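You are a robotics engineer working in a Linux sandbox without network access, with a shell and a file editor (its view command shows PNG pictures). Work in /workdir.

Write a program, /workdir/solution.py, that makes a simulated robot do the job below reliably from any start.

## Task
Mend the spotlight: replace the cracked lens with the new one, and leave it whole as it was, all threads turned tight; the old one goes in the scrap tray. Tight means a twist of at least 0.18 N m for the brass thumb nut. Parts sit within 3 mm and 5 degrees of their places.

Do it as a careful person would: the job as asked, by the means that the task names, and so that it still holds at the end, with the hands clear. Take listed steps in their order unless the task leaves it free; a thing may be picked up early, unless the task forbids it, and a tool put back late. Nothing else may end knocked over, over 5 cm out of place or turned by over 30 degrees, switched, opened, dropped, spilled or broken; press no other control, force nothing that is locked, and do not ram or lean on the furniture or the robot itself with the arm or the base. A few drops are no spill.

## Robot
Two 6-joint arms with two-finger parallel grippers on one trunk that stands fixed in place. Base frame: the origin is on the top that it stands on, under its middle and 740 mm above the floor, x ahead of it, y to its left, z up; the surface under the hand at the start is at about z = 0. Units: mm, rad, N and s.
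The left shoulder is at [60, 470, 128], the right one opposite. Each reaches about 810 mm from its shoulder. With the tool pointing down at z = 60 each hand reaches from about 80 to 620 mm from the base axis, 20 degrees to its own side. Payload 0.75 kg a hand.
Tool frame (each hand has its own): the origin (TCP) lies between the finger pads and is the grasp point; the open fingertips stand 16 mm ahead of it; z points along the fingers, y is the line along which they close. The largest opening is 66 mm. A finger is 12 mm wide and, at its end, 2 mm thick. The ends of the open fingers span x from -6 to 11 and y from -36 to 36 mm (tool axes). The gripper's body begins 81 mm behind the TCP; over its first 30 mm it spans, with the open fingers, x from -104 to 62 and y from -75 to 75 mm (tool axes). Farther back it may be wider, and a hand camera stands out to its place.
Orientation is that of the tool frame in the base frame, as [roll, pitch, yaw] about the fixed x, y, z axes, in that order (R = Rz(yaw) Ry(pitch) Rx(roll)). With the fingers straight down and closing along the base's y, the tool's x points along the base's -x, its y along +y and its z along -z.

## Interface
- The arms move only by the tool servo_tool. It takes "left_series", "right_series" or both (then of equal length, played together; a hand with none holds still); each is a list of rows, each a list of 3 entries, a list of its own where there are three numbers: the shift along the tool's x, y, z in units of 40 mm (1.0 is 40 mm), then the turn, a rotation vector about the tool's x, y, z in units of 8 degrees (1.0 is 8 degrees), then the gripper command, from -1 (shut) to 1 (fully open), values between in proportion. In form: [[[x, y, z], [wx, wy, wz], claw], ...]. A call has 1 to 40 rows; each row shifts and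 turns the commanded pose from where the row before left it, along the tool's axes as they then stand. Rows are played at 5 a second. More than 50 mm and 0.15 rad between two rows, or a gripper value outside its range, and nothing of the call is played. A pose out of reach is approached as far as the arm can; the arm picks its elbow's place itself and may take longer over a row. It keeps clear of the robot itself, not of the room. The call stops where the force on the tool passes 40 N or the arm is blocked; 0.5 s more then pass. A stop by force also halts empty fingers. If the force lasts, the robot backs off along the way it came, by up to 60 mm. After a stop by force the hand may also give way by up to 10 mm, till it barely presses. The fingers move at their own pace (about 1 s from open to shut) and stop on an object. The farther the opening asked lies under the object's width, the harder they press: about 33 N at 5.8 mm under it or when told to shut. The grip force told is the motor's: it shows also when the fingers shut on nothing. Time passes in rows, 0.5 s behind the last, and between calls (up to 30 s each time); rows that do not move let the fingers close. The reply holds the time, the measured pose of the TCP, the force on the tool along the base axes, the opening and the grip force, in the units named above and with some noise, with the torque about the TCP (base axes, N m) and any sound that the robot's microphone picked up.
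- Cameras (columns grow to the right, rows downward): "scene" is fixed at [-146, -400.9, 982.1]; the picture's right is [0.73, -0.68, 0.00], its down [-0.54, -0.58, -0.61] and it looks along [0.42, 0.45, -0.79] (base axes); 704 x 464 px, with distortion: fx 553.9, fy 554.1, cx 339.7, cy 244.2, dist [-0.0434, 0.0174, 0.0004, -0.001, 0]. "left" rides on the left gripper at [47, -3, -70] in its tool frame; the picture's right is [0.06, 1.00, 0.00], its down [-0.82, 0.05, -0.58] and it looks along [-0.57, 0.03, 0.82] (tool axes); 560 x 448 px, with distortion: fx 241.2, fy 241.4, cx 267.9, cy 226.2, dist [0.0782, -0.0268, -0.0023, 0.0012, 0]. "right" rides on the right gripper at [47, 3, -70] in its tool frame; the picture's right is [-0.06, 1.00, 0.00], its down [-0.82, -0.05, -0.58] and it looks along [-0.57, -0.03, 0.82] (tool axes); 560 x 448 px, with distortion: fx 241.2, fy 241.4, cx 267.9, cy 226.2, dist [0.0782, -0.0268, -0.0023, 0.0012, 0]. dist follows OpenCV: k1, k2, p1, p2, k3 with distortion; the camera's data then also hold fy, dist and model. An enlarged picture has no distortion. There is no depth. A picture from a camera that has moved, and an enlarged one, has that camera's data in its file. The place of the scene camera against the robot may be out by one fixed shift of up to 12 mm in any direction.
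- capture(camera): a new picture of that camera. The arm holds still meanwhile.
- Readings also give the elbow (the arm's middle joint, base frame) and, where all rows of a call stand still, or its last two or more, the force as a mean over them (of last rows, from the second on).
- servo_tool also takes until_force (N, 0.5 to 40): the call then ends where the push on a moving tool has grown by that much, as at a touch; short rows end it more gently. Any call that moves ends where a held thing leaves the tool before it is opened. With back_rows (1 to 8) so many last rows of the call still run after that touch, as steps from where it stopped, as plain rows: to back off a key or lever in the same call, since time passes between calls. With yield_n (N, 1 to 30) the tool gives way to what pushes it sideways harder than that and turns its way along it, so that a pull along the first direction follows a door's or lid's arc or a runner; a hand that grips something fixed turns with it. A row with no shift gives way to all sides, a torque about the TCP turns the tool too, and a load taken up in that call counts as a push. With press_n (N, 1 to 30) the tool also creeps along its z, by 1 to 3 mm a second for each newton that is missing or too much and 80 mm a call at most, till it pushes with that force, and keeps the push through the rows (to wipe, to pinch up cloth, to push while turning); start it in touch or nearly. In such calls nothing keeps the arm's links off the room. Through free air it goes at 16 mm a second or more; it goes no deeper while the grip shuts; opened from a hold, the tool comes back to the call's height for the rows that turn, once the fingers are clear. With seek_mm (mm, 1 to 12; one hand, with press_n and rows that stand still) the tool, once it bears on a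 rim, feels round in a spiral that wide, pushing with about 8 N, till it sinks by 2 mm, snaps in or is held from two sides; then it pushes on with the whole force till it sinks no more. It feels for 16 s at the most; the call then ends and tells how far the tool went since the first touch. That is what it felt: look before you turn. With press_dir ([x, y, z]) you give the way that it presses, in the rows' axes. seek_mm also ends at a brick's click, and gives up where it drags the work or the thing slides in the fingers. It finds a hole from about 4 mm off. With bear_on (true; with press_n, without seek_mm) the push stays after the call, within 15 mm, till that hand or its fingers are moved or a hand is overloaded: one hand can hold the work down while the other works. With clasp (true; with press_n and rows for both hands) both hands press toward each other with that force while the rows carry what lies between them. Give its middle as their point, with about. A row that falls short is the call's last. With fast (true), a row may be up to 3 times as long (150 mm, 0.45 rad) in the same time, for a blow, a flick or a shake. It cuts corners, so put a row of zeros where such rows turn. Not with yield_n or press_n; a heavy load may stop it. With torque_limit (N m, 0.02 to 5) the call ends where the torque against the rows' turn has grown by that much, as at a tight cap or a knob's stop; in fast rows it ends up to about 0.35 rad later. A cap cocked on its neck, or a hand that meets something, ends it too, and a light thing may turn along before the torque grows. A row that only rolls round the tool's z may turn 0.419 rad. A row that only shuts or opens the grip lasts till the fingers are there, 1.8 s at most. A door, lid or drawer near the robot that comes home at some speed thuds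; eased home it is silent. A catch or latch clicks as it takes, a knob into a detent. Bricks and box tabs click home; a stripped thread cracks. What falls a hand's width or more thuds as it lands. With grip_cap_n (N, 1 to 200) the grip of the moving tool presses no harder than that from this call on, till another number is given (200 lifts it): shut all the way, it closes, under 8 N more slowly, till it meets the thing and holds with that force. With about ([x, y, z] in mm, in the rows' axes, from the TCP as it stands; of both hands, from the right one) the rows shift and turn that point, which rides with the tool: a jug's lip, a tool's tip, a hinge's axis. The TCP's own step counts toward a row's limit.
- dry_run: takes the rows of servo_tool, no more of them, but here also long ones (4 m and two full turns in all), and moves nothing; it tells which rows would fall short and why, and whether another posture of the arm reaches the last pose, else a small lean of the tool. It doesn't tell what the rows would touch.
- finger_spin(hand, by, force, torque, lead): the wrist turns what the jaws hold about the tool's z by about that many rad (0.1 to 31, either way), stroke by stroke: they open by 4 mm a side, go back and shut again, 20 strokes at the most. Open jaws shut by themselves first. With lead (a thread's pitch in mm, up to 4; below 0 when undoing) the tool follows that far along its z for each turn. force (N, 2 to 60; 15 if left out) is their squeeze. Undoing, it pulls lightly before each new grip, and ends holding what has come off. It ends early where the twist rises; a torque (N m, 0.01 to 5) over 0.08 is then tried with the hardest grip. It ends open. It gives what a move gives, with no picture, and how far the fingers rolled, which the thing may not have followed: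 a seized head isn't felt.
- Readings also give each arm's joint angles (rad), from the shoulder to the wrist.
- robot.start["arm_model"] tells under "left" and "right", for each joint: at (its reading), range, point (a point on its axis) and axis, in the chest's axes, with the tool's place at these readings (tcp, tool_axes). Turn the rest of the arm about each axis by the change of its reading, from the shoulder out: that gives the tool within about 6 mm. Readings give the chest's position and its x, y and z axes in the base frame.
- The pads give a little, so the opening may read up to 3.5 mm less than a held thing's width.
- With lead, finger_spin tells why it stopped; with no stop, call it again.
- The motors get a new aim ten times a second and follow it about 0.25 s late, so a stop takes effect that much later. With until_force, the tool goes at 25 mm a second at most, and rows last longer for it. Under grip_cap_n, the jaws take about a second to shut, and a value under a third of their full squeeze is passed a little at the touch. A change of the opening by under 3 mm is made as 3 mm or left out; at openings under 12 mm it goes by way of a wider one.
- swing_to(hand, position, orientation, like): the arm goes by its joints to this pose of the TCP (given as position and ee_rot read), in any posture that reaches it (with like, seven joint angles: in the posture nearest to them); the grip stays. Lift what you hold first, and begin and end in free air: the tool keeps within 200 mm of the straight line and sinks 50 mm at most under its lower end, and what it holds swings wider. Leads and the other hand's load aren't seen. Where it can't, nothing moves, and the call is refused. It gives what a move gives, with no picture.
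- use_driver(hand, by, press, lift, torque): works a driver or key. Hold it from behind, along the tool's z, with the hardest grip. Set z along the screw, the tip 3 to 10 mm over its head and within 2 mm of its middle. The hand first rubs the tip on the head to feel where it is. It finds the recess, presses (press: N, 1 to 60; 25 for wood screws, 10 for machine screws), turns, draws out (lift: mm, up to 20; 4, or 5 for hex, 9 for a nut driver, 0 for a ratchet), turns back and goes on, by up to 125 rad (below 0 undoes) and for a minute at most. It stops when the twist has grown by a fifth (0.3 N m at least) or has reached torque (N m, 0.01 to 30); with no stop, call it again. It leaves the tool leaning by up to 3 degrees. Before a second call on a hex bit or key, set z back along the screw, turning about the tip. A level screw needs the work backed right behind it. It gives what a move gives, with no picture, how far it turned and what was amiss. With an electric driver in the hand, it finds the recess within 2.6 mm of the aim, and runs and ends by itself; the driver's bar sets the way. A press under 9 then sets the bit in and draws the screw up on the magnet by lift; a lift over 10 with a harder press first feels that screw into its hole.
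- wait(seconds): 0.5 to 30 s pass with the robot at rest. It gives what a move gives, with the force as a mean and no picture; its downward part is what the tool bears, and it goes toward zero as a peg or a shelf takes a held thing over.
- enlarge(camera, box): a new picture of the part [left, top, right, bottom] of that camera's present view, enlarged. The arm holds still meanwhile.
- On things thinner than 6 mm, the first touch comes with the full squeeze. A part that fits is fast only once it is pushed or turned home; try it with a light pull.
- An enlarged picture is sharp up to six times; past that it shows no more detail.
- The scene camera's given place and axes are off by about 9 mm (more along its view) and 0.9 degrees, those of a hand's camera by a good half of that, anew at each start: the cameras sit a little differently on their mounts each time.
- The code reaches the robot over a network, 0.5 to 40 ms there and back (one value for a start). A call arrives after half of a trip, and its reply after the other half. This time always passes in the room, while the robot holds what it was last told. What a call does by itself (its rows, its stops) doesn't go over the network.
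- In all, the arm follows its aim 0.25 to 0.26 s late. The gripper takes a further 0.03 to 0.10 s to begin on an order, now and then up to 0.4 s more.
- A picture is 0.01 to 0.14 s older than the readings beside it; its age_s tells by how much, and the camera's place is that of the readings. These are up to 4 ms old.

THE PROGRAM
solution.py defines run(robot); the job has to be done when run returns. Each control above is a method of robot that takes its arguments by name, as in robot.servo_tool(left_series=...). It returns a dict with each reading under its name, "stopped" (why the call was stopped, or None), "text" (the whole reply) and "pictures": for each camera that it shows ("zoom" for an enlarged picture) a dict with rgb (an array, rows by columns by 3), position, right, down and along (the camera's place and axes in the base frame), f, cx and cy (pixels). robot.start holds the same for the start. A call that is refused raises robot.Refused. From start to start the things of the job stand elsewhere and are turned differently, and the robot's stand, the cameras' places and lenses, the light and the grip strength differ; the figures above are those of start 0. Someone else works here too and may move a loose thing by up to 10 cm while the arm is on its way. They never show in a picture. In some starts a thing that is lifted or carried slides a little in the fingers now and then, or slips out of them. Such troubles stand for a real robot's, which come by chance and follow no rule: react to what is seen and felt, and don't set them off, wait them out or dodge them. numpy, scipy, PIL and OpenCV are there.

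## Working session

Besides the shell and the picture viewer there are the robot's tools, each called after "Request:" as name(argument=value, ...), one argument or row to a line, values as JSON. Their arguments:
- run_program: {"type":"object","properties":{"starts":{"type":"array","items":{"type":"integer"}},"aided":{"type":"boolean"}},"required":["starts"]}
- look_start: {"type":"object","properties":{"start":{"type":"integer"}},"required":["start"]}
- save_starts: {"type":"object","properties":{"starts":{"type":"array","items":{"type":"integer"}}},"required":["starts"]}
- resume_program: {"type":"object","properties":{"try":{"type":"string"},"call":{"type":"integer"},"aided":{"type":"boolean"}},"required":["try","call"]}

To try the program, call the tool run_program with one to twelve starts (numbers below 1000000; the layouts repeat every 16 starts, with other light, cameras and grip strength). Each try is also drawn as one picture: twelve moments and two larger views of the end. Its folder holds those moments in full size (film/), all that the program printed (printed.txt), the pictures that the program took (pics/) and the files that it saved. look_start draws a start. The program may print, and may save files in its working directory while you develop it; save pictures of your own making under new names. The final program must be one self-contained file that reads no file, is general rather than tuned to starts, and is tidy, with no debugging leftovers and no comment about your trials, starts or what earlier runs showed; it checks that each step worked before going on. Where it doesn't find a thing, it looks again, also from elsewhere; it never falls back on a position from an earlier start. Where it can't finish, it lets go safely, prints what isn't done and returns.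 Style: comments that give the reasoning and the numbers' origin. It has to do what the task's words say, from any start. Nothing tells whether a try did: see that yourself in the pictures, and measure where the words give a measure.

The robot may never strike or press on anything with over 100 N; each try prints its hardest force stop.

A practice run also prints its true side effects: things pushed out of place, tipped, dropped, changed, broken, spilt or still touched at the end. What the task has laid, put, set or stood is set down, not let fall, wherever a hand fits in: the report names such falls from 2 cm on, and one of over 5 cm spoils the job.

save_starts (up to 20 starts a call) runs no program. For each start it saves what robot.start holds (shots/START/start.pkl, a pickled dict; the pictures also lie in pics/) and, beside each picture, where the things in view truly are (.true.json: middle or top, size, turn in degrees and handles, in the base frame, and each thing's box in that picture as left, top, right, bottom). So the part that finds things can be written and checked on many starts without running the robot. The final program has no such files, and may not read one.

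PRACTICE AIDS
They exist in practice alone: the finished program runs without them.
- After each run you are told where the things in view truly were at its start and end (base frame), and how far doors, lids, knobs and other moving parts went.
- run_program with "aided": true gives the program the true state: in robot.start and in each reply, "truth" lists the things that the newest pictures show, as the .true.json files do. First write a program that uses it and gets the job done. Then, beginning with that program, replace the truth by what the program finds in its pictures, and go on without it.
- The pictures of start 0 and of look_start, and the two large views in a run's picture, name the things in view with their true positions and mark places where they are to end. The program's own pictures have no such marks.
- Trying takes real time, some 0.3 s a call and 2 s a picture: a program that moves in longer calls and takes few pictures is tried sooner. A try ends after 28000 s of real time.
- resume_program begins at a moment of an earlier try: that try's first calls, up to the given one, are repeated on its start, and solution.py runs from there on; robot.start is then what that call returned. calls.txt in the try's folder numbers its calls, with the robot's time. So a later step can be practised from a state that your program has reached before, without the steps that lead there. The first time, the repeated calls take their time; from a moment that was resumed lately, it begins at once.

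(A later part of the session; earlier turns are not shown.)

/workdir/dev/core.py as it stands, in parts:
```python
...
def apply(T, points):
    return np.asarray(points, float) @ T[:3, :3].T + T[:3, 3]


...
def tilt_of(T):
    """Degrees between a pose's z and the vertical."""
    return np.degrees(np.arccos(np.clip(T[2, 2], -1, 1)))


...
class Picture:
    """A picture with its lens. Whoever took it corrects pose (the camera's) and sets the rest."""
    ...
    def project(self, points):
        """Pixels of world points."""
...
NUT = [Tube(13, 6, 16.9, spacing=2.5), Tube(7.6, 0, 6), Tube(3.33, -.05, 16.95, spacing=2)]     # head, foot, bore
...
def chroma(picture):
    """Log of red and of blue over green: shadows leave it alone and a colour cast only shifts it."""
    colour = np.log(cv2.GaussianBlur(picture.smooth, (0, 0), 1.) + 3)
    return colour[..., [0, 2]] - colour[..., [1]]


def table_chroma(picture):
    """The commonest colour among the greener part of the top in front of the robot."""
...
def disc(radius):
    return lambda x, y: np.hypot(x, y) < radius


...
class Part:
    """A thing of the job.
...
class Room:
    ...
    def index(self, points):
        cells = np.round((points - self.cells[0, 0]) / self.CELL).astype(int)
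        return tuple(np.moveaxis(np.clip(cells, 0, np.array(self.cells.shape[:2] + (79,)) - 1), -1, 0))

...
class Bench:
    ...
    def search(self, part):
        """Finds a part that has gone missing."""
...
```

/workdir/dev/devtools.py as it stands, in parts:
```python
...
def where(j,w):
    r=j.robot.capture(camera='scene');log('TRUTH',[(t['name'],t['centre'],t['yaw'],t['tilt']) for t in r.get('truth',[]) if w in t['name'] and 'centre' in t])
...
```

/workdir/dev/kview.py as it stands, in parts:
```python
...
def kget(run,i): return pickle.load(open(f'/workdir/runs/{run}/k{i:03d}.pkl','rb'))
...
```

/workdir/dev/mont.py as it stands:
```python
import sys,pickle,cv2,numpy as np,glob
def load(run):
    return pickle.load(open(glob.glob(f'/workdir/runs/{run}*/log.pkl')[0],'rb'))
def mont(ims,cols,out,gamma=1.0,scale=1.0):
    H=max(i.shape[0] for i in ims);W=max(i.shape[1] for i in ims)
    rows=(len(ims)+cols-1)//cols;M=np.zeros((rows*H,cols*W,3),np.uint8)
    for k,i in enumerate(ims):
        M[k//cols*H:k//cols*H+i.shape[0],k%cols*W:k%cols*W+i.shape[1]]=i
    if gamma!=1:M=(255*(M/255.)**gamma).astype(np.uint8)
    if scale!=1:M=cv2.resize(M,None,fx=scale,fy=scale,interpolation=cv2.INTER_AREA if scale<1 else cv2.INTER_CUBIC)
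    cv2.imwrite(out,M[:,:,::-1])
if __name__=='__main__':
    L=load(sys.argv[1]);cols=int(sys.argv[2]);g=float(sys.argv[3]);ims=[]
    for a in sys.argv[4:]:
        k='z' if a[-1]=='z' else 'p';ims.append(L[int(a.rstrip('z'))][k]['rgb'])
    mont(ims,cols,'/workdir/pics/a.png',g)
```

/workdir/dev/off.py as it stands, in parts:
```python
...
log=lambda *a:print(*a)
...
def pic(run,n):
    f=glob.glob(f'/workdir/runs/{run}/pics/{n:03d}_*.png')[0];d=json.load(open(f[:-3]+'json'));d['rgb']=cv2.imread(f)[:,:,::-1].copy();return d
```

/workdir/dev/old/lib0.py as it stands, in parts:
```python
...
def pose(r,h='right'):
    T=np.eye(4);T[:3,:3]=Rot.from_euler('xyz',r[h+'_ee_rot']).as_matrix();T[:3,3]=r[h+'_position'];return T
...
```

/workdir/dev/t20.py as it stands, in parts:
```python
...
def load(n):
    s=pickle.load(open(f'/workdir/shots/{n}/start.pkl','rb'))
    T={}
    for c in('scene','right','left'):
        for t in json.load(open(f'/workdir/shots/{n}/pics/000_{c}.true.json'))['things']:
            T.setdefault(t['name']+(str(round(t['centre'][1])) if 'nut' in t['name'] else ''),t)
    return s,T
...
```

```bash
cd /workdir/dev && sed -n 261,500p src/i_work.py; cat devtools.py y5.py
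```

```text
        self.set_down(arm, self.free_place(arm, ways.rests[way], places, wish, taker, next_hold))

    def park(self, part):
        self.make_ready(part)
        if part.seated:
            self.take(part)
            self.lay_down(self.right)

    def scrap(self, part):
        arm, tray = self.right, self.tray
        self.take(part)
        self.find_tray()
        places = apply(tray.pose, grid(np.arange(-15, 16, 5), np.arange(-30, 31, 5), TRAY_FLOOR).reshape(-1, 3))
        self.set_down(arm, self.free_place(arm, np.eye(4), places, tray.pose[:3, 3]))
        self.find_tray()
        if not self.in_tray(self.confirm(arm, part, part.pose, six(5., 1.))[:3, 3]):
            raise Mishap(f'the {part.name} lies beside the tray')

    # -- putting them in

    def seating(self, part, seat):
        """The tool's pose that has the held part at a seat; a round one is put in with the fingers along y."""
        if part.round:
            seat = upright(*seat[:3, 3], yaw_of(hand_down(0, 0, 0) @ part.held))
        return seat @ inv(part.held)

    def find_seat(self, part):
        """A close look at the spotlight's body, past the held part."""
        arm, spot = self.right, self.spot
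        seat, half = spot @ part.seat, max(45, part.size[1] / 2)
        picture = arm.look(apply(spot, (0, part.seat[1, 3], DECK_Z + 15)) + corners_of(half, half), 5)
        others = self.stack(spot)[1:] + [(part.solids, arm.tool @ part.held)]
        fit = fit_things(picture, [(BODY, spot)], seat[:3, 3], six(1.5, .3), WIDE[2:], others)
        log('  seat', fit, gap(seat, fit.motion @ seat) * KK)  #D
        keep('seat ' + part.name, picture, things=[(BODY, fit.motion @ spot)], others=others)  #D
        return fit.motion @ seat if fit.score > .3 else seat

    def put_in(self, part, stop_above=0.):
        """Lowers the held part into its seat, or till it is stop_above it. The joints stick and jump by
        a mm or so, about the play of the parts, so where it catches it is lifted and tried again."""
        arm, entry = self.right, part.depth + stop_above
        aslant, aside = (4, 4) if part in self.nuts else (16, 12)       # a nut has to be turned about the tool's axis
        self.travel(arm, raised(self.seating(part, self.spot @ part.seat), entry + 24))
        for attempt in range(8):
            if not self.check_hold(arm) or 180 - tilt_of(part.held) > aslant or abs(part.held[0, 3]) > aside:
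                raise Mishap(f'the {part.name} has slid in the fingers')
            goal = self.seating(part, self.find_seat(part))
            miss = arm.glide(raised(goal, entry + 3), (.4, .5, .65, 1.))
            log('  poke', part.name, attempt, miss * KK)  #D
            arm.sink(goal[2, 3] + stop_above - 4)
            log('  ended', part.name, gap(arm.tool, goal) * KK, arm.force)  #D
            if arm.height < goal[2, 3] + stop_above + 2.5:
                return
            arm.rise(goal[2, 3] + entry + 28)
        raise Mishap(f"the {part.name} won't go into its place")

    def check_seat(self, part):
        """From above, with the hand clear. What has caught on a stud or a rim stands 6 mm high or aslant."""
        pose = self.spot @ part.seat
        seen = self.confirm(self.right, part, pose, six(3., 1.))
        if not self.sits(part, seen, 4):
            part.lose(seen)
            raise Mishap(f"the {part.name} doesn't sit in its place")

    def fit(self, part):
        arm = self.right
        self.take(part)
        self.put_in(part)
        self.let_go(arm, OPEN)
        part.seated = True
        arm.rise(arm.height + 30)
        self.check_seat(part)

    # -- the nuts

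    def wind_back(self, point, roll, miss):
        """Rolls the open fingers round a nut, making up half of what they were off last time."""
        arm = self.right
        if np.linalg.norm(miss[3:5]) > .7 * DEG:
            arm.nudge(miss * (0, 0, 0, .6, .6, 0))
        arm.roll(roll - arm.roll_at(arm.tool), .5 * miss[:3])
        log('  miss', gap(arm.tool, arm.rolled(point, roll)) * KK)  #D
        return gap(arm.tool, arm.rolled(point, roll))

    def unscrew(self, nut):
        """Stroke by stroke, till a light pull takes the nut off."""
        arm = self.right
        arm.grip(NUT_OPENING)
        self.travel(arm, raised(arm.rolled(apply(self.spot @ nut.seat, (0, 0, nut.grip_z)), WOUND), 45))
        self.sight(arm)
        point = apply(self.spot @ nut.seat, (0, 0, nut.grip_z))
        miss = arm.glide(arm.rolled(point, WOUND), (.4, .5, .65, 1.))
        for stroke in range(1, 14):
            log('  stroke', stroke, miss * KK)  #D
            self.shut_on(arm, nut, nut.width)
            arm.roll(-STROKE, LEAD * STROKE * UP)
            point[2] += LEAD * STROKE
            if stroke * LEAD * STROKE > RUN:
                before, nut.held = arm.height, inv(arm.tool) @ upright(*point - nut.grip_z * UP)
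                arm.nudge(9 * UP)       # some 20 N if the thread still holds
                state(arm, '  pulled')  #D
                if arm.height > before + 2:
                    arm.load, nut.seated = nut, False
                    arm.rise(arm.height + 30, 5.)
                    return
                arm.nudge(-9 * UP)
            arm.grip(NUT_OPENING)
            miss = self.wind_back(point, WOUND, miss)
        raise Trouble(f"the {nut.name} doesn't come off")

    def wind_on(self, angle, brisk, frictions):
        """Turns the gripped nut on by up to that angle; True if it has got tight."""
        arm = self.right
        # A stop takes effect 0.25 s late, and the twist grows by 1.2 N m a rad once the nut bears.
        if arm.roll(angle, -LEAD * angle * UP, .25 if brisk else .08, torque_limit=.12):
            frictions.append(arm.moment[2])
            return False
        twists = [0.]
        while len(twists) < 9 and arm.roll_at(arm.tool) < WOUND + .15:
            arm.roll(.06)
            twists.append(arm.moment[2] - np.median(frictions or [.15]))
            log('    twist', np.round(twists, 2), arm.width)  #D
            if twists[-1] > TWIST and twists[-2] > TWIST / 2:       # one reading alone may be a jolt
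                return True
        return False

    def fasten(self, nut):
        """Puts a nut on its stud, runs it down and tightens it."""
        arm = self.right
        self.take(nut)
        self.put_in(nut, RUN)
        point, sunk, frictions, miss = (arm.tool @ nut.held @ shift(z=nut.grip_z))[:3, 3], 0., [], np.zeros(6)
        arm.nudge(3 * UP)       # leaves a light push for the thread to take
        arm.load, nut.seated = None, True
        while True:
            roll = arm.roll_at(arm.tool)
            tight = self.wind_on(WOUND - roll, sunk + LEAD * STROKE < RUN - .3, frictions)
            sunk += LEAD * (arm.roll_at(arm.tool) - roll)
            state(arm, f'  sunk {sunk:.2f}')  #D
            arm.grip(NUT_OPENING)
            if tight:
                break
            if sunk > RUN + 3 * PITCH:
                raise Mishap(f"the {nut.name} doesn't get tight")
            miss = self.wind_back(point - sunk * UP, -WOUND, miss)
            self.shut_on(arm, nut, nut.width)
        arm.rise(arm.height + 30)
        if sunk < RUN - 1.5:
            raise Mishap(f'the {nut.name} binds before it is down')
        self.check_seat(nut)

    # -- the whole job

    def back_off(self, arm):
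        """After a mishap the hand goes straight back, with what it holds."""
        if not arm.load:
            arm.grip(min(OPEN, max(arm.width + 10, 30)))
        if arm.height < 250:
            self.furnish()
            now, then = self.room.clearance(arm, [arm.tool, backed(arm.tool, 45)], self.spheres(arm))
            if then > min(now, 10):
                arm.nudge(-45 * arm.tool[:3, 2], 8.)
        if arm.sightings:
            self.room.carve(arm.look(), doubt=2)

    def persist(self, step, part):
        """Each step sets out from what is known just then, so after a mishap it is simply begun anew."""
        mishaps = []
        while len(mishaps) < 10:
            try:
                for arm in (self.left, self.right) if mishaps else ():
                    self.back_off(arm)
                return step(part)
            except (Mishap, self.robot.Refused) as mishap:
                mishaps.append(mishap)
                print(f'Trying again: {mishap}.')
                log('MISHAP', mishap)  #D
        raise Trouble(str(mishaps[-1]))

    def steps(self):
        """What is to be done, in its order: (words, step, part)."""
        cover = [self.shade, self.retainer]
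        return ([('find the {}', lambda _: self.survey(), self.body),
                 ('bring the {} within reach', self.make_ready, self.new_lens)]
                + [('take the {} off', self.park, part) for part in self.nuts + cover]
                + [('put the {} in the scrap tray', self.scrap, self.old_lens)]
                + [('put the {} in its place', self.fit, part) for part in [self.new_lens] + cover[::-1]]
                + [('put the {} on and tighten it', self.fasten, nut) for nut in self.nuts])

    def withdraw(self, arm):
        """Sets down what the hand holds and takes it clear of everything."""
        try:
            if arm.load:
                self.back_off(arm)
                self.lay_down(arm)
            self.back_off(arm)
            self.travel(arm, arm.home)
        except (Mishap, Trouble, self.robot.Refused) as trouble:
            print(f'The {arm.side} hand stays where it is: {trouble}.')

    def work(self, steps):
        try:
            while steps:
                log('STEP', steps[0][0].format(steps[0][2].name))  #D
                self.persist(*steps[0][1:])
                steps.pop(0)
                checkpoint(self, f's{len(steps)}')  #D
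                len(steps) == 11 and savemap(self, 'map')  #D
            print('The spotlight is mended.')
        except Trouble as trouble:
            log('TROUBLE', trouble)  #D
            print(f'Stopped: {trouble}. Not done:', '; '.join(words.format(part.name) for words, _, part in steps))
        finally:
            for arm in (self.left, self.right):
                self.withdraw(arm)
        log('END')  #D


def run(robot):
    robot = Rec(robot)  #D
    job = Job(robot)
    job.work(job.steps())


import pickle, os, time, copy
np.set_printoptions(precision=2,suppress=True,linewidth=250)
LOGF=None;PICS=[];NOW=[0,0.]
KK=np.array([1,1,1,57.3,57.3,57.3])
def log(*a):
    global LOGF
    if LOGF is None: LOGF=open('log.txt','w')
    print(f'[{NOW[0]:4d} {NOW[1]:6.1f}]',*a,file=LOGF,flush=True)
def names(things):
    N={id(globals()[n]):n for n in('BODY','LENS','RETAINER','SHADE','NUT','TRAY')}
    return [(N[id(s)],p) for s,p in things]
def keep(tag,p,**k):
    for n in('things','others'):
        if n in k:k[n]=names(k[n])
    d=dict(tag=tag,rgb=cv2.imencode('.png',p.rgb)[1],f=p.f,centre=p.centre,dist=p.dist,pose=p.pose,tool=p.tool,q=p.q,free=np.packbits(p.free),call=NOW[0],**k)
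    pickle.dump(d,open(f'k{len(PICS):03d}.pkl','wb'));log('      pic',len(PICS),tag);PICS.append(tag)
def state(a,tag=''):
    r=a.reply;s=a.side;log(tag,'tool',a.tool[:3,3],'lean',lean_of(a.tool)[:2]/DEG,'aim-read',gap(a.read,a.aim)[[0,1,2,5]]*KK[[0,1,2,5]],'F',a.force,'M',a.moment,'w',a.width,r[s+'_grip_force'],r['stopped'] or '')
def brief(r):
    return ' | '.join(l for l in r['text'].split('\n') if not l.startswith(('left_','chest','right_','right joints')))
class Rec:
    """Counts calls, so that a try can be resumed from a checkpoint."""
    def __init__(s,robot,base=None):
        s.robot=robot;s.n=0;s.start=robot.start;s.Refused=robot.Refused;s.now=robot.start
        if base: s.start=pickle.load(open(base+'/start.pkl','rb'))
        pickle.dump(dict(s.start),open('start.pkl','wb'))
    def __getattr__(s,name):
        def f(**k):
            r=getattr(s.robot,name)(**k);s.n+=1;NOW[:]=s.n,r.get('time',NOW[1])
            if r.get('stopped') or 'sound' in r['text'] or 'heard' in r['text']: log('  #',name,{a:b for a,b in k.items() if 'series' not in a},brief(r))
            return r
        return f
SKIP=('turning','outline','robot','reply','chain','view','load','face','colour','solids','room','right','left','body','tray','old_lens','new_lens','retainer','shade','nuts','parts','cells','distance','level')
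def plain(o): return {k:v for k,v in o.__dict__.items() if k not in SKIP}
def checkpoint(j,name):
    log('CHECKPOINT',name,'call',j.robot.n)
    P=j.parts+[j.tray]
    pickle.dump(dict(n=j.robot.n,job=plain(j),room=plain(j.room),parts=[plain(p) for p in P],arms=[(plain(a),P.index(a.load) if a.load else None,a.reply) for a in(j.right,j.left)]),open(name+'.ck','wb'))
def restore(robot,base,name):
    base='/workdir/runs/'+base;R=Rec(robot,base);j=Job(R);d=pickle.load(open(f'{base}/{name}.ck','rb'));P=j.parts+[j.tray]
    j.__dict__.update(d['job']);j.room.__dict__.update(d['room'])
    for p,v in zip(P,d['parts']):p.__dict__.update({k:v[k] for k in v if k in('pose','held','seated','last') or k not in p.__dict__})
    for a,(v,l,r) in zip((j.right,j.left),d['arms']):a.__dict__.update(v);a.chain.chest=a.origin@a.chain.chest;a.load=None if l is None else P[l];a.take(R.now if a.side+'_position' in R.now else r)
    R.n=d['n'];return j
def where(j,w):
    r=j.robot.capture(camera='scene');log('TRUTH',[(t['name'],t['centre'],t['yaw'],t['tilt']) for t in r.get('truth',[]) if w in t['name'] and 'centre' in t])
def savemap(j,name):
    j.furnish();cv2.imwrite(name+'.png',cv2.resize(cv2.applyColorMap(np.clip(j.room.level[::-1,::-1]*.85,0,255).astype(np.uint8),cv2.COLORMAP_JET),None,fx=3,fy=3,interpolation=cv2.INTER_NEAREST))
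def truth(j,part):
    r=j.robot.capture(camera='scene');w={'right nut':'nut','left nut':'nut'}.get(part.name,part.name)
    log('TRUTH',[(t['name'],t['centre'],t['yaw'],t.get('tilt')) for t in r.get('truth',[]) if w in t['name'] and 'centre' in t],'believed',None if part.pose is None else (part.centre(part.pose),round(tilt_of(part.pose))))
def tip(j,part,k):
    """puts a part into rest k, by the planner run backward"""
    old=j.turning[part];T=copy.copy(old);j.turning[part]=T
    laying,taking=(np.array([strain(rest@T.holds,flag) for rest in T.rests]) for flag in(False,True))
    T.left_to_do=np.where(np.arange(len(T.rests))//2==k,0,NEVER)
    for _ in range(4):
        T.after=(laying+T.left_to_do[:,None]).min(0);T.left_to_do=np.minimum(T.left_to_do,3+(taking+T.after).min(1))
    T.next_hold=T.holds[(taking+T.after).argmin(1)]
    try:
        for _ in range(5):
            if part.pose is None:j.search(part)
            if min(np.linalg.norm(part.pose[2,:3]-T.rests[2*k+i][2,:3]) for i in(0,1))<.15 or (part.round and abs(part.pose[2,2]-T.rests[2*k][2,2])<.1):break
            cost,room,_,_,part.pose,hold,width=j.moving_hold(j.right,part);log('  tipmove',round(cost,1),round(room))
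            j.pick(j.right,part,hold,width);j.lay_down(j.right)
    finally:j.turning[part]=old


# practice only: lets held parts fall at random moments
_play=Arm.play;_DROP=dict(rng=None,n=0,rows=0,job=None)
HAZARD,MAXDROPS=1/140,4
def play(self,aims,step=25.,turn=.12,**options):
    D=_DROP
    if D['rng'] is None:D['rng']=np.random.default_rng(int(abs(self.robot.start['pictures']['scene']['rgb'].astype(np.int64).sum())))
    if self.load and not options and D['n']<MAXDROPS and self.claw<-.9:
        cur=self.aim;done=[]
        for aim in aims:
            way=gap(cur,aim);count=int(np.ceil(max(1,np.linalg.norm(way[:3])/step,np.linalg.norm(way[3:])/turn)))
            for k in range(count):
                cur=moved(cur,way/count);done.append(cur);D['rows']+=1
                if D['rng'].random()<HAZARD:
                    _play(self,done,step*1.01,turn*1.01);D['n']+=1;part=self.load;P=self.tool@part.held
                    self.claw=float(np.clip(2*(self.gripped+12)/OPEN-1,-1,1));_play(self,[self.aim,self.aim]);self.claw=-1.
                    r=self.robot.wait(seconds=1.5);r=self.robot.capture(camera='scene');w='nut' if 'nut' in part.name else part.name
                    log('DROP',part.name,'from',P[:3,3]-D['job'].spot[:3,3],'->',[(np.round(np.array(t['centre'])-D['job'].spot[:3,3]).tolist(),t['yaw'],t.get('tilt')) for t in r.get('truth',[]) if w in t['name'] and 'centre' in t])
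                    return _play(self,[self.aim,self.aim])
    return _play(self,aims,step,turn,**options)
Arm.play=play
def run(robot):
    robot=Rec(robot);job=_DROP["job"]=Job(robot);job.work(job.steps());log('ROWS',_DROP['rows'])
```

```bash
cd /workdir/dev && cat ld lg off.py; ls ../runs | grep 034; ./ld 034_start88 170 | tail -25; cat t45.py
```

```text
#!/bin/bash
# usage: ld RUNPREFIX [width]: drops and what followed, repeats left out
for r in /workdir/runs/$1*; do echo "== $(basename $r)"; grep -h 'DROP\|MISHAP\|TROUBLE\|identify\| move \|  # \| pic .* identify' $r/log.txt | grep -v 'torque_limit\|heard: thud$' | python3 -c "
import sys,re
seen={};mute=False;last=''
for l in sys.stdin:
    l=l.rstrip()
    if ' pic ' in l:
        if last:print(last,'k'+l.split('pic ')[1].split()[0]);last=''
        continue
    if 'DROP' in l:seen={};mute=False
    if 'TROUBLE' in l:seen={};mute=False
    if mute:continue
    t=re.sub(r'^\[ *(\d+) +[\d.]+\] *',r'\1 ',l)
    if 'identify' in l:
        m=re.match(r'(\d+) identify (.*?) (\d+) \[\((\S+), (\d+), (\d+), (\[.*?\])\)(?:, \((\S+), \d+, (\d+))?.*\] (\[.*\]) (\d+)',t)
        last=f'{m[1]}  id {m[2]} n{m[3]} {m[4]}/{m[5]} off{m[7]} 2nd {m[8]}@{m[9]} at {[round(float(v)) for v in m[10][1:-1].split()]} tilt {m[11]}';continue
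    if ' move ' in t and 'MISHAP' not in t:t=t.split(' pinch')[0]
    print(t[:${2:-150}])
    if 'MISHAP' in l:
        k=l.split('MISHAP')[1];seen[k]=seen.get(k,0)+1;mute=seen[k]>=2
"; done
#!/bin/bash
# usage: lg RUNDIR [width]
grep -v -e ' pic ' -e travel -e sink -e stroke -e '  miss' -e CHECKP /workdir/runs/$1/log.txt | sed -e 's/lean \[[^]]*\]//' | cut -c1-${2:-150}
import os,sys,json,glob; os.chdir('/tmp'); sys.path.insert(0,'/workdir')
exec(open('/workdir/dev/core.py').read()); exec(open('/workdir/dev/devtools.py').read())
log=lambda *a:print(*a)
keep=lambda *a,**k:None
class Fake:
    Refused=KeyError
    def __init__(s): s.start={}
def pic(run,n):
    f=glob.glob(f'/workdir/runs/{run}/pics/{n:03d}_*.png')[0];d=json.load(open(f[:-3]+'json'));d['rgb']=cv2.imread(f)[:,:,::-1].copy();return d
034_start84
034_start85
034_start86
034_start87
034_start88
034_start89
034_start90
034_start91
034_start92
034_start93
034_start94
034_start95
614  id left nut n55 0.38/71 off[0.3, 6.9] 2nd 0.2@50 at [379, 36, 168] tilt 7 k83
617  id left nut n55 0.58/50 off[5.2, 0.0] 2nd 0.31@90 at [265, -30, 170] tilt 90 k85
617 move left nut right cost 107.1 room 0 tilt 90 lean [ 10.24 -55.37]
617 MISHAP neither hand can get at the left nut
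624  id left nut n55 0.51/68 off[1.2, 8.2] 2nd 0.25@50 at [391, -3, 169] tilt 8 k87
627  id left nut n55 0.34/45 off[1.1, 2.7] 2nd 0.32@90 at [265, -36, 168] tilt 3 k89
633  id left nut n50 0.46/28 off[-0.2, 0.4] 2nd 0.29@90 at [294, 70, 13] tilt 90 k91
633  id left nut n324 0.35/37 off[5.0, 1.7] 2nd 0.34@144 at [303, 75, 20] tilt 37 k92
644  id left nut n50 0.31/81 off[0.7, 1.4] 2nd 0.31@90 at [315, -7, 13] tilt 91 k93
644  id left nut n324 0.32/81 off[1.1, 1.1] 2nd 0.31@90 at [312, -7, 18] tilt 91 k94
649  id left nut n50 0.22/20 off[-0.2, 0.7] 2nd 0.21@50 at [274, 36, 13] tilt 89 k95
649  id left nut n324 0.23/21 off[1.4, 1.6] 2nd 0.23@18 at [274, 36, 15] tilt 19 k96
651  id left nut n50 0.27/89 off[0.3, 0.3] 2nd 0.26@50 at [473, 178, 12] tilt 50 k97
656  id left nut n50 0.25/80 off[-0.3, 5.1] 2nd 0.25@0 at [263, -13, 13] tilt 95 k98
656  id left nut n324 0.32/50 off[-5.1, 4.8] 2nd 0.31@90 at [266, -9, 9] tilt 16 k99
658  id left nut n50 0.55/52 off[0.1, 1.3] 2nd 0.4@50 at [541, 49, 11] tilt 49 k100
660  id left nut n50 0.36/52 off[1.5, 2.5] 2nd 0.36@90 at [388, -327, 18] tilt 89 k101
668  id left nut n50 0.0/0 off[0.0, 0.0] 2nd 0.0@50 at [269, 18, 8] tilt 0 k102
668  id left nut n324 0.0/0 off[0.0, 0.0] 2nd 0.0@18 at [270, 16, 14] tilt 18 k103
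670  id left nut n50 0.4/68 off[-1.6, 1.4] 2nd 0.39@50 at [526, 61, 10] tilt 49 k104
675  id left nut n50 0.28/80 off[0.3, 0.3] 2nd 0.23@50 at [307, -183, 12] tilt 50 k105
675  id left nut n324 0.62/54 off[0.8, 6.7] 2nd 0.53@54 at [316, -146, 17] tilt 61 k106
675 move left nut right cost 129.4 room -119 tilt 61 lean [-5.59 41.22]
675 MISHAP neither hand can get at the left nut
890 TROUBLE the left nut is not where it was
exec(open('/workdir/dev/off.py').read())
sys.path.insert(0,'/workdir/dev');import kview,time,re
def K(run,i):
    d=kview.kget(run,i);p=kview.pic(d);p.__class__=Picture;return d,p
def SS(l): return [(globals()[n],p) for n,p in l]
out=[]
for run in sorted(os.listdir('/workdir/runs')):
    if run[:3] not in('028','029','030','032'):continue
    for l in open(f'/workdir/runs/{run}/log.txt'):
        m=re.search(r'pic (\d+) (measure|identify) \w+ nut',l)
        if not m:continue
        d,p=K(run,int(m[1]));pose=d['things'][0][1]
        ways=[pose,pose@shift(z=23)@turned(y=180)]
        f=[fit_things(p,[(NUT,w)],apply(w,(0,0,8.5)),six(2.,2.),WIDE[2:],SS(d['others'])) for w in ways]
        if f[0].score>.5:out.append((run,int(m[1]),m[2],round(tilt_of(pose)),f[0].score,f[0].count,f[1].score,f[1].count))
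pickle.dump(out,open('/tmp/nuts.pkl','wb'))
A=np.array([o[3:] for o in out]);print(len(A))
for e in(.5,.75,1):
    r=A[:,3]*A[:,4]**e/(A[:,1]*A[:,2]**e);print(e,np.histogram(r,np.arange(.3,1.6,.05))[0])
r=A[:,3]*A[:,4]**.75/(A[:,1]*A[:,2]**.75)
for k in np.argsort(-r)[:22]:print(out[k][:4],np.round(out[k][4:],2),r[k].round(2))
```

```bash
cd /workdir/dev && cat kview.py | head -40; cat > t47.py <<'EOF'
exec(open('/workdir/dev/off.py').read())
sys.path.insert(0,'/workdir/dev');import kview,time,re
def K(run,i):
    d=kview.kget(run,i);p=kview.pic(d);p.__class__=Picture;return d,p
def SS(l): return [(globals()[n],p) for n,p in l]
nut=Part('n',NUT,(26,26,17),disc(13),17)
out=[]
for run in sorted(os.listdir('/workdir/runs')):
    if run[:3] not in('028','029','030','031','032','033','034'):continue
    if not os.path.exists(f'/workdir/runs/{run}/start.pkl'):continue
    st=pickle.load(open(f'/workdir/runs/{run}/start.pkl','rb'))
    if 'right' not in st['pictures']:continue
    tab=table_chroma(Picture(st['pictures']['right']))
    prev=''
    for l in open(f'/workdir/runs/{run}/log.txt'):
        m=re.search(r'pic (\d+) (measure|identify) \w+ nut',l)
        pl,prev=prev,l
        if not m:continue
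        s=float(re.search(r'nut (?:\d+ \[\()?(-?[\d.]+)',pl)[1])
        if s<.42:continue
        d,p=K(run,int(m[1]));pose=d['things'][0][1]
        p.tint=chroma(p)-tab
        mask=np.zeros(p.rgb.shape[:2],np.uint8)
        cv2.fillConvexPoly(mask,cv2.convexHull(np.clip(p.project(apply(pose,nut.outline)),-9999,9999).astype(np.int32)),1)
        mask&=p.free.astype(np.uint8)
        y=(p.tint@(1,-1))[mask>0]
        if len(y)<10:continue
        out.append((run,int(m[1]),m[2],s,round(tilt_of(pose)),round(pose[2,3]),np.percentile(y,(25,50,75,90)),(y>.6).mean(),np.median(p.smooth[mask>0],0)))
pickle.dump(out,open('/tmp/nuts2.pkl','wb'))
for kind in('measure','identify'):
    o=[x for x in out if x[2]==kind];print(kind,len(o))
    o.sort(key=lambda x:x[6][2])
    for x in o[:12 if kind=='measure' else 60]:print(x[0],x[1],x[3:6],x[6],round(x[7],2),x[8].round())
EOF
python3 t47.py
```

```text
import sys,pickle,glob,numpy as np,cv2
from mont import mont
import core
from core import *
np.set_printoptions(precision=2,suppress=True,linewidth=220)
core.log=lambda *a:None
core.keep=lambda *a,**k:None
core.KK=KK=np.array([1,1,1,57.3,57.3,57.3])
def kload(run):
    return [pickle.load(open(f,'rb')) for f in sorted(glob.glob(f'/workdir/runs/{run}/k[0-9]*.pkl'))]
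def kget(run,i): return pickle.load(open(f'/workdir/runs/{run}/k{i:03d}.pkl','rb'))
def pic(d):
    rgb=d['rgb'] if d['rgb'].ndim==3 else cv2.imdecode(d['rgb'],1)
    p=Picture(dict(rgb=rgb,f=d['f'][0],fy=d['f'][1],cx=d['centre'][0],cy=d['centre'][1],dist=d['dist'],right=d['pose'][:3,0],down=d['pose'][:3,1],along=d['pose'][:3,2],position=d['pose'][:3,3]))
    p.tool=d['tool'];p.q=d['q']
    if 'free' in d:p.free=np.unpackbits(d['free'])[:p.free.size].reshape(p.free.shape)
    return p
def solids(l): return [(getattr(core,n),p) for n,p in l]
def overlay(p,things,gamma=.6,up=1,others=()):
    im=cv2.resize((255*(p.rgb/255.)**gamma).astype(np.uint8),None,fx=up,fy=up,interpolation=cv2.INTER_CUBIC)
    if things:
        for u in p.project(edges_in_view(p,things,others)[:,:3]): cv2.circle(im,tuple(np.round((u+.5)*up-.5).astype(int)),1,(255,0,0),-1)
    return im
if __name__=='__main__':
    if len(sys.argv)==2: print([(i,k['tag']) for i,k in enumerate(kload(sys.argv[1]))]);sys.exit()
    ims=[]
    for i in sys.argv[3:]:
        run,i=i.split(':') if ':' in i else (sys.argv[1],i)
        d=kget(run,int(i.rstrip('n')));im=overlay(pic(d),[] if i[-1]=='n' else solids(d.get('things',[])),.7,1,solids(d.get('others',[])))
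        ims.append(cv2.putText(im,f"{i} {d['tag']}",(5,15),0,.5,(255,255,0)))
    mont(ims,int(sys.argv[2]),'/workdir/pics/a.png')
measure 472
034_start88 137 (0.59, 71, 19) [-0.    0.09  0.11  0.12] 0.0 [154. 143. 121.]
034_start88 138 (0.61, 71, 27) [-0.    0.09  0.11  0.12] 0.0 [148. 137. 116.]
034_start88 139 (0.55, 114, 38) [0.1  0.11 0.12 0.12] 0.0 [140. 130. 110.]
029_start53 31 (0.74, 179, 17) [0.05 0.07 0.25 1.4 ] 0.17 [254. 254. 222.]
034_start94 19 (0.68, 179, 17) [0.26 0.38 0.55 1.1 ] 0.2 [255. 255. 178.]
030_start36 11 (0.7, 1, -1) [0.5  0.52 0.55 0.7 ] 0.16 [255. 254. 149.]
029_start53 37 (0.75, 3, -1) [0.28 0.4  0.6  0.8 ] 0.25 [254. 254. 156.]
034_start95 74 (0.74, 1, -2) [0.37 0.47 0.62 0.78] 0.29 [254. 254. 170.]
029_start53 30 (0.72, 179, 17) [0.01 0.04 0.65 2.02] 0.26 [254. 254. 229.]
029_start51 12 (0.46, 95, 179) [0.61 0.63 0.66 0.7 ] 0.78 [98. 84. 50.]
034_start92 55 (0.71, 1, -2) [0.4  0.56 0.72 0.84] 0.43 [254. 252. 140.]
033_start77 43 (0.77, 0, -3) [0.3  0.5  0.72 0.96] 0.37 [255. 247. 127.]
identify 143
034_start93 55 (0.45, 94, 14) [-0.11 -0.1  -0.03  0.13] 0.0 [254. 253. 244.]
034_start94 28 (0.6, 59, 162) [-0.03 -0.02 -0.02 -0.01] 0.0 [100. 133. 106.]
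034_start93 63 (0.42, 94, 15) [-0.07 -0.06 -0.01  0.14] 0.0 [254. 253. 236.]
034_start94 26 (0.51, 49, 149) [-0.03 -0.02 -0.    0.01] 0.0 [159. 172. 168.]
034_start90 28 (0.8, 1, 152) [-0.02 -0.01  0.    0.05] 0.0 [171. 178. 168.]
034_start90 46 (0.76, 5, 150) [-0.02 -0.01  0.    0.05] 0.0 [176. 183. 172.]
034_start93 13 (0.68, 57, 156) [-0.01 -0.01  0.    0.06] 0.0 [106. 128.  95.]
034_start90 34 (0.79, 1, 151) [-0.02 -0.01  0.    0.05] 0.0 [172. 180. 169.]
034_start94 31 (0.51, 49, 148) [-0.03 -0.02  0.    0.02] 0.0 [164. 178. 173.]
034_start90 43 (0.79, 1, 150) [-0.02 -0.01  0.    0.05] 0.0 [171. 179. 168.]
034_start90 37 (0.8, 2, 150) [-0.02 -0.01  0.    0.05] 0.0 [170. 178. 167.]
034_start90 31 (0.81, 2, 151) [-0.02 -0.01  0.    0.05] 0.0 [170. 178. 167.]
034_start93 23 (0.55, 57, 163) [-0.   -0.    0.    0.05] 0.0 [ 97. 118.  87.]
034_start94 11 (0.54, 49, 152) [-0.02 -0.02  0.    0.02] 0.0 [171. 185. 180.]
034_start88 16 (0.72, 2, 147) [-0.03 -0.03  0.    0.02] 0.0 [189. 190. 170.]
034_start88 21 (0.69, 4, 147) [-0.03 -0.02  0.01  0.03] 0.0 [174. 175. 157.]
034_start90 40 (0.78, 2, 150) [-0.02 -0.01  0.01  0.05] 0.0 [161. 168. 157.]
034_start90 49 (0.56, 48, 156) [-0.02 -0.01  0.02  0.05] 0.0 [167. 174. 164.]
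034_start90 54 (0.58, 48, 155) [-0.02 -0.01  0.02  0.06] 0.0 [159. 166. 156.]
034_start90 51 (0.8, 56, 162) [0.01 0.02 0.03 0.28] 0.05 [ 85. 103.  80.]
034_start88 111 (0.61, 78, 17) [-0.01  0.01  0.03  0.05] 0.0 [255. 253. 222.]
034_start93 38 (0.58, 75, 22) [0.02 0.05 0.06 0.07] 0.0 [225. 212. 191.]
034_start93 56 (0.47, 110, 19) [-0.11  0.01  0.08  0.18] 0.0 [107. 120.  93.]
034_start93 64 (0.47, 110, 22) [-0.07  0.01  0.08  0.18] 0.0 [102. 115.  89.]
034_start93 44 (0.79, 107, 19) [-0.01  0.01  0.08  0.18] 0.0 [254. 247. 224.]
034_start94 33 (0.47, 55, 159) [-0.01 -0.    0.08  0.23] 0.03 [ 90. 110.  91.]
034_start93 25 (0.49, 63, 161) [0.   0.01 0.09 0.11] 0.0 [ 93. 104.  80.]
034_start88 132 (0.59, 100, 23) [0.07 0.08 0.09 0.09] 0.0 [238. 224. 194.]
034_start93 60 (0.52, 58, 7) [0.07 0.08 0.09 0.13] 0.0 [243. 227. 199.]
034_start93 61 (0.69, 58, 8) [0.07 0.08 0.09 0.13] 0.0 [243. 227. 199.]
034_start93 57 (0.52, 58, 8) [0.07 0.08 0.09 0.14] 0.0 [232. 217. 190.]
034_start93 58 (0.68, 58, 9) [0.07 0.08 0.09 0.14] 0.0 [232. 217. 190.]
034_start93 52 (0.52, 58, 7) [0.07 0.08 0.09 0.13] 0.0 [240. 225. 196.]
034_start93 53 (0.66, 58, 8) [0.07 0.08 0.09 0.13] 0.0 [240. 224. 196.]
034_start93 65 (0.53, 58, 7) [0.07 0.08 0.09 0.13] 0.0 [239. 223. 195.]
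034_start93 66 (0.6, 58, 9) [0.07 0.08 0.09 0.13] 0.0 [239. 223. 195.]
034_start94 42 (0.59, 91, 12) [0.09 0.09 0.09 0.11] 0.0 [194. 195. 183.]
034_start93 30 (0.57, 95, 18) [0.07 0.09 0.1  0.1 ] 0.0 [242. 227. 198.]
034_start88 136 (0.59, 72, 16) [0.05 0.09 0.1  0.1 ] 0.0 [167. 156. 134.]
034_start93 46 (0.53, 93, 13) [0.09 0.09 0.1  0.1 ] 0.0 [201. 187. 162.]
034_start93 47 (0.56, 93, 14) [0.09 0.09 0.1  0.1 ] 0.0 [201. 187. 162.]
034_start88 29 (0.55, 74, 13) [0.03 0.09 0.11 0.12] 0.0 [156. 145. 123.]
034_start88 108 (0.6, 90, 12) [0.09 0.09 0.11 0.12] 0.0 [184. 172. 148.]
034_start88 118 (0.43, 94, 18) [-0.4   0.03  0.13  0.2 ] 0.0 [47. 62. 64.]
034_start88 126 (0.57, 60, 13) [0.11 0.11 0.13 0.15] 0.0 [172. 160. 135.]
034_start88 106 (0.62, 61, 13) [0.11 0.12 0.13 0.15] 0.0 [182. 169. 143.]
034_start88 87 (0.51, 8, 160) [0.07 0.12 0.14 0.15] 0.0 [104.  97.  80.]
034_start94 40 (0.59, 61, 11) [0.12 0.13 0.15 0.17] 0.0 [148. 148. 134.]
032_start68 52 (0.57, 2, -1) [0.27 0.29 0.46 1.16] 0.2 [247. 243. 166.]
032_start71 46 (0.74, 1, -2) [0.3  0.37 0.49 1.19] 0.22 [243. 242. 153.]
029_start53 36 (0.68, 1, -1) [0.29 0.36 0.49 1.  ] 0.17 [254. 254. 164.]
032_start65 44 (0.6, 2, -4) [0.41 0.45 0.51 0.68] 0.13 [255. 254. 165.]
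029_start55 13 (0.69, 1, -4) [0.27 0.36 0.54 0.69] 0.19 [255. 255. 166.]
034_start85 14 (0.57, 180, 14) [0.3  0.37 0.54 1.2 ] 0.21 [255. 254. 160.]
034_start95 65 (0.68, 6, 159) [0.37 0.44 0.6  0.73] 0.25 [254. 254. 172.]
034_start88 128 (0.45, 89, 18) [0.29 0.56 0.62 0.76] 0.33 [185. 152.  92.]
034_start88 129 (0.47, 129, 23) [0.31 0.57 0.63 0.77] 0.35 [185. 152.  92.]
029_start50 15 (0.58, 97, 163) [0.51 0.62 0.63 0.64] 0.63 [102.  86.  53.]
029_start50 19 (0.48, 99, 176) [0.54 0.62 0.64 0.66] 0.64 [89. 75. 45.]
029_start51 16 (0.49, 94, 173) [0.58 0.62 0.65 0.67] 0.69 [85. 73. 45.]
```

```bash
cd /workdir/dev && grep -h DROP ../runs/034_start88/log.txt ../runs/034_start90/log.txt ../runs/034_start93/log.txt ../runs/034_start94/log.txt | cut -c1-220; python3 - <<'EOF'
s=open('t47.py').read()
s=s.replace("out.append((run,int(m[1]),m[2],s,round(tilt_of(pose)),round(pose[2,3]),np.percentile(y,(25,50,75,90)),(y>.6).mean(),np.median(p.smooth[mask>0],0)))",
"red=p.smooth[mask>0][:,0];sh=(y>np.where(red>245,.4,.8)).mean();out.append((run,int(m[1]),m[2],s,round(tilt_of(pose)),round(pose[2,3]),np.percentile(y,(25,50,75,90)),sh,np.median(p.smooth[mask>0],0)))")
s=s[:s.index("for kind in")]+'''
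print(np.histogram([x[7] for x in out],[0,.01,.03,.06,.1,.15,.2,.3,.4,.5,.7,1.01]))
out.sort(key=lambda x:x[7])
for x in [x for x in out if x[7]>.005][:24]:print(x[0],x[1],x[2],x[3:6],x[6],round(x[7],2),x[8].round())
'''
open('t48.py','w').write(s)
EOF
python3 t48.py
```

```text
[ 112  194.7] DROP right nut from [-38.56 -72.29 216.  ] -> [([-4.0, 65.0, 160.0], -90.0, 0), ([-223.0, -136.0, 9.0], 174.0, 180)]
[ 538  804.6] DROP right nut from [  0.46 -59.06 160.19] -> [([-4.0, -55.0, 166.0], -8.0, 0)]
[ 605  944.7] DROP left nut from [ -0.99  60.94 163.24] -> [([-27.0, 56.0, 164.0], 76.0, 90), ([-4.0, -55.0, 161.0], 2.0, 0)]
[ 103  149.2] DROP new lens from [-95.31 113.04 126.96] -> [([-96.0, 111.0, 9.0], 28.0, 0)]
[ 216  372.9] DROP left nut from [-72.47  -0.51 220.  ] -> [([-78.0, 68.0, 9.0], 87.0, 180), ([-81.0, -182.0, 9.0], 148.0, 0)]
[ 135  246.8] DROP left nut from [-51.21 -27.05 228.9 ] -> [([-968.0, 17.0, -728.0], -175.0, 90), ([-66.0, -185.0, 9.0], 148.0, 0)]
[  86  150.0] DROP right nut from [ -41.59 -120.7   165.58] -> [([6.0, 58.0, 160.0], -90.0, 0), ([33.0, -278.0, 9.0], 153.0, 180)]
[ 201  344.0] DROP left nut from [-21.82 -71.08 225.53] -> [([-150.0, -140.0, 12.0], 13.0, 90), ([-90.0, -201.0, 9.0], -84.0, 0)]
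[ 362  575.8] DROP retainer from [ -1.07  -0.53 132.41] -> [([6.0, -2.0, 137.0], -90.0, 0)]
[ 423  656.8] DROP cracked lens from [ 172.68 -175.37   14.35] -> [([179.0, -180.0, 13.0], -76.0, 0)]
(array([ 69,   2,   2,   0,   0,   4,   2,   5,   7,  40, 484]), array([0.  , 0.01, 0.03, 0.06, 0.1 , 0.15, 0.2 , 0.3 , 0.4 , 0.5 , 0.7 , 1.01]))
034_start94 33 identify (0.47, 55, 159) [-0.01 -0.    0.08  0.23] 0.02 [ 90. 110.  91.]
034_start90 51 identify (0.8, 56, 162) [0.01 0.02 0.03 0.28] 0.03 [ 85. 103.  80.]
034_start88 128 identify (0.45, 89, 18) [0.29 0.56 0.62 0.76] 0.05 [185. 152.  92.]
034_start88 129 identify (0.47, 129, 23) [0.31 0.57 0.63 0.77] 0.05 [185. 152.  92.]
029_start53 31 measure (0.74, 179, 17) [0.05 0.07 0.25 1.4 ] 0.17 [254. 254. 222.]
032_start68 52 identify (0.57, 2, -1) [0.27 0.29 0.46 1.16] 0.18 [247. 243. 166.]
032_start71 46 identify (0.74, 1, -2) [0.3  0.37 0.49 1.19] 0.18 [243. 242. 153.]
030_start36 48 identify (0.42, 164, 24) [-0.01  0.    0.77  0.99] 0.19 [104. 129. 100.]
029_start53 30 measure (0.72, 179, 17) [0.01 0.04 0.65 2.02] 0.25 [254. 254. 229.]
034_start92 50 measure (0.72, 1, -2) [0.45 0.64 0.82 0.98] 0.3 [242. 226. 117.]
029_start53 36 identify (0.68, 1, -1) [0.29 0.36 0.49 1.  ] 0.33 [254. 254. 164.]
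030_start36 97 measure (0.8, 1, 43) [0.64 0.68 0.75 0.85] 0.33 [244. 229. 118.]
034_start85 14 identify (0.57, 180, 14) [0.3  0.37 0.54 1.2 ] 0.34 [255. 254. 160.]
030_start36 47 identify (0.5, 1, -1) [0.72 0.78 0.84 1.09] 0.38 [120.  95.  54.]
029_start55 13 identify (0.69, 1, -4) [0.27 0.36 0.54 0.69] 0.4 [255. 255. 166.]
034_start87 55 measure (0.69, 0, -2) [0.48 0.64 0.89 1.04] 0.4 [244. 230. 120.]
034_start94 19 measure (0.68, 179, 17) [0.26 0.38 0.55 1.1 ] 0.43 [255. 255. 178.]
034_start85 27 measure (0.96, 1, 43) [0.23 0.37 1.48 1.64] 0.43 [254. 254. 161.]
032_start64 53 measure (0.75, 0, -2) [0.51 0.72 0.98 1.18] 0.43 [219. 203.  98.]
034_start88 85 identify (0.58, 90, 170) [0.1  0.41 1.23 1.51] 0.44 [111.  98.  56.]
029_start53 37 measure (0.75, 3, -1) [0.28 0.4  0.6  0.8 ] 0.46 [254. 254. 156.]
033_start68 45 measure (0.73, 1, -2) [0.58 0.79 1.1  1.3 ] 0.49 [234. 199.  87.]
033_start77 43 measure (0.77, 0, -3) [0.3  0.5  0.72 0.96] 0.54 [255. 247. 127.]
034_start95 74 measure (0.74, 1, -2) [0.37 0.47 0.62 0.78] 0.55 [254. 254. 170.]
```

```bash
cd /workdir/dev && for s in 86 91 92; do ./ld 034_start$s 150 | head -24; done
```

```text
== 034_start86
205 # servo_tool {} time: 353.8 | stopped in row 7 (right hand): the held thing left the tool; the commanded pose is now the measured one
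205 MISHAP the cracked lens has left the fingers
213  id cracked lens n28 0.89/91 off[-5.9, 0.3] 2nd 0.89@0 at [298, -85, 134] tilt 0 k22
232 DROP cracked lens from [  65.55 -220.36  185.79] -> [([45.0, -301.0, 13.0], -142.0, 180)]
233 MISHAP the cracked lens has left the fingers
244  id cracked lens n25 0.88/223 off[0.1, 0.1] 2nd 0.25@90 at [347, -391, 13] tilt 0 k26
244  id cracked lens n324 0.56/223 off[-6.1, 11.7] 2nd 0.55@162 at [347, -392, 10] tilt 174 k27
252  id cracked lens n25 0.9/221 off[-0.0, 0.4] 2nd 0.23@90 at [347, -390, 13] tilt 0 k28
252 move retainer right cost 0.2 room 26 tilt 0 lean [9.64 2.66]
278 move retainer right cost 0.2 room 27 tilt 0 lean [-9.67 -2.53]
303 move retainer right cost 0.2 room 28 tilt 0 lean [-9.67 -2.57]
328 move retainer right cost 0.2 room 27 tilt 0 lean [-9.67 -2.56]
353 move retainer right cost 0.2 room 28 tilt 0 lean [-9.65 -2.61]
370 DROP retainer from [ -52.51 -400.89   94.  ] -> [([-37.0, -403.0, 12.0], -159.0, 0)]
371 MISHAP the retainer has left the fingers
376 move cracked lens right cost 105.0 room -2 tilt 0 lean [ 8.92 -4.71]
376 MISHAP neither hand can get at the cracked lens
387  id cracked lens n25 0.91/220 off[-0.0, 0.2] 2nd 0.21@90 at [347, -390, 13] tilt 0 k44
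387 move cracked lens right cost 105.0 room -2 tilt 0 lean [ 8.82 -4.85]
387 MISHAP neither hand can get at the cracked lens
442 TROUBLE neither hand can get at the cracked lens
== 034_start91
46 move new lens left cost 0.8 room 19 tilt 0 lean [-8.66  5.  ]
88 move new lens left cost 0.8 room 19 tilt 0 lean [-8.66  5.  ]
254 DROP retainer from [ -1.62  -2.72 187.23] -> [([-114.0, -110.0, 14.0], -98.0, 174)]
255 MISHAP the retainer has left the fingers
265  id retainer n98 0.33/137 off[0.9, 3.2] 2nd 0.14@24 at [279, -69, 153] tilt 9 k29
268  id retainer n322 0.26/185 off[1.3, 1.8] 2nd 0.25@0 at [288, -105, 179] tilt 2 k31
274  id retainer n108 0.2/259 off[-0.4, 4.2] 2nd 0.15@90 at [187, -126, 74] tilt 94 k33
274  id retainer n2304 0.65/124 off[-4.6, 22.2] 2nd 0.65@162 at [179, -180, 15] tilt 5 k34
274 move retainer right cost 3.6 room 5 tilt 5 lean [9.18 4.06]
278 MISHAP the retainer is not where it was
291  id retainer n108 0.64/306 off[-1.3, 5.8] 2nd 0.44@90 at [180, -180, 13] tilt 174 k37
291 move retainer right cost 17.3 room 0 tilt 174 lean [40.17 -0.1 ]
313 MISHAP the retainer finds no footing there
327 DROP retainer from [  35.6  -395.98   34.74] -> []
333 move retainer right cost 7.2 room 32 tilt 180 lean [ 38.57 -10.59]
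350 DROP retainer from [ -41.25 -360.87  111.53] -> [([-0.0, -358.0, 12.0], -22.0, 180)]
351 MISHAP the retainer has left the fingers
363  id retainer n108 0.92/263 off[1.2, 0.7] 2nd 0.91@180 at [300, -424, 13] tilt 179 k45
363 move retainer right cost 10.6 room 24 tilt 179 lean [-3.05 -9.56]
388 move retainer right cost 7.2 room 32 tilt 180 lean [34.76 19.8 ]
414 move retainer right cost 2.0 room 32 tilt 90 lean [-38.57  10.59]
521 MISHAP the retainer has slid in the fingers
556 DROP retainer from [ -53.4  -368.43  112.14] -> [([-73.0, -365.0, 12.0], -61.0, 0)]
== 034_start92
47 move new lens left cost 2.2 room 13 tilt 0 lean [-19.32  -5.18]
89 move new lens left cost 1.8 room 15 tilt 0 lean [-19.32  -5.18]
409 DROP shade from [  0.14   0.18 152.96] -> [([3.0, -2.0, 174.0], -90.0, 0)]
512 # servo_tool {} time: 773.2 | stopped in row 5 (right hand): the held thing left the tool; the commanded pose is now the measured one
512 MISHAP the left nut has left the fingers
525  id left nut n50 0.85/77 off[-0.6, 0.4] 2nd 0.39@0 at [161, -254, 12] tilt 90 k58
525 move left nut right cost 6.0 room 19 tilt 90 lean [-8.57  4.28]
550 move left nut right cost 2.0 room 27 tilt 90 lean [38.73 10.01]
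563 # servo_tool {} time: 838.5 | stopped in row 5 (right hand): the held thing left the tool; the commanded pose is now the measured one
563 MISHAP the left nut has left the fingers
```

```bash
cd /workdir/dev && ./ld 034_start92 150 | tail -22; grep -n -A14 'move left nut right cost 2.0' ../runs/034_start92/log.txt | grep -v ' pic ' | cut -c1-200 | head -40
```

```text
== 034_start92
47 move new lens left cost 2.2 room 13 tilt 0 lean [-19.32  -5.18]
89 move new lens left cost 1.8 room 15 tilt 0 lean [-19.32  -5.18]
409 DROP shade from [  0.14   0.18 152.96] -> [([3.0, -2.0, 174.0], -90.0, 0)]
512 # servo_tool {} time: 773.2 | stopped in row 5 (right hand): the held thing left the tool; the commanded pose is now the measured one
512 MISHAP the left nut has left the fingers
525  id left nut n50 0.85/77 off[-0.6, 0.4] 2nd 0.39@0 at [161, -254, 12] tilt 90 k58
525 move left nut right cost 6.0 room 19 tilt 90 lean [-8.57  4.28]
550 move left nut right cost 2.0 room 27 tilt 90 lean [38.73 10.01]
563 # servo_tool {} time: 838.5 | stopped in row 5 (right hand): the held thing left the tool; the commanded pose is now the measured one
563 MISHAP the left nut has left the fingers
416:[ 550  816.2]   move left nut right cost 2.0 room 27 tilt 90 lean [38.73 10.01] pinch [ 0.   0.  11.5] 26
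417-[ 551  818.5]   travel right [ 202.07 -274.55   59.48] -> [ 223.83 -341.95   87.52] roll 0.94 n 35 top 88 min 22 [22, 32, 32, 32, 32, 31, 30, 30, 30, 29, 27, 28, 29, 24, 24, 24, 29, 32]
418-[ 554  827.2]   measure left nut 0.86 3 [-0.41 -1.01 -1.41  0.56  0.14  0.07]
420-[ 554  827.2]   judge [fit(0.86 n75), fit(0.50 n89)]
421-[ 558  831.9]   measure left nut 0.86 3 [ 1.01  0.51  0.87  0.03  0.01 -0.03]
423-[ 558  831.9]   judge [fit(0.88 n77), fit(0.51 n89)]
424-[ 561  835.4]   at grip [0.73 0.31 0.11 0.12 0.01 0.01]
425-[ 562  836.5]   shut left nut 22.9 [ 209.04 -286.9    17.99]
426-[ 563  838.5]   # servo_tool {} time: 838.5 | stopped in row 5 (right hand): the held thing left the tool; the commanded pose is now the measured one
427-[ 563  838.5] MISHAP the left nut has left the fingers
428-[ 571  844.5] scene fit(0.72 n979) [10.64 -7.39 -0.48]
430-[ 571  844.5]   travel right [ 206.45 -316.34   80.05] -> [ 168.42 -310.54  210.  ] roll -0.0 n 37 top 219 min 24 [25, 25, 25, 26, 30, 32, 32, 32, 30, 24, 29, 29, 29, 29, 31, 29, 29, 25, 29]
```

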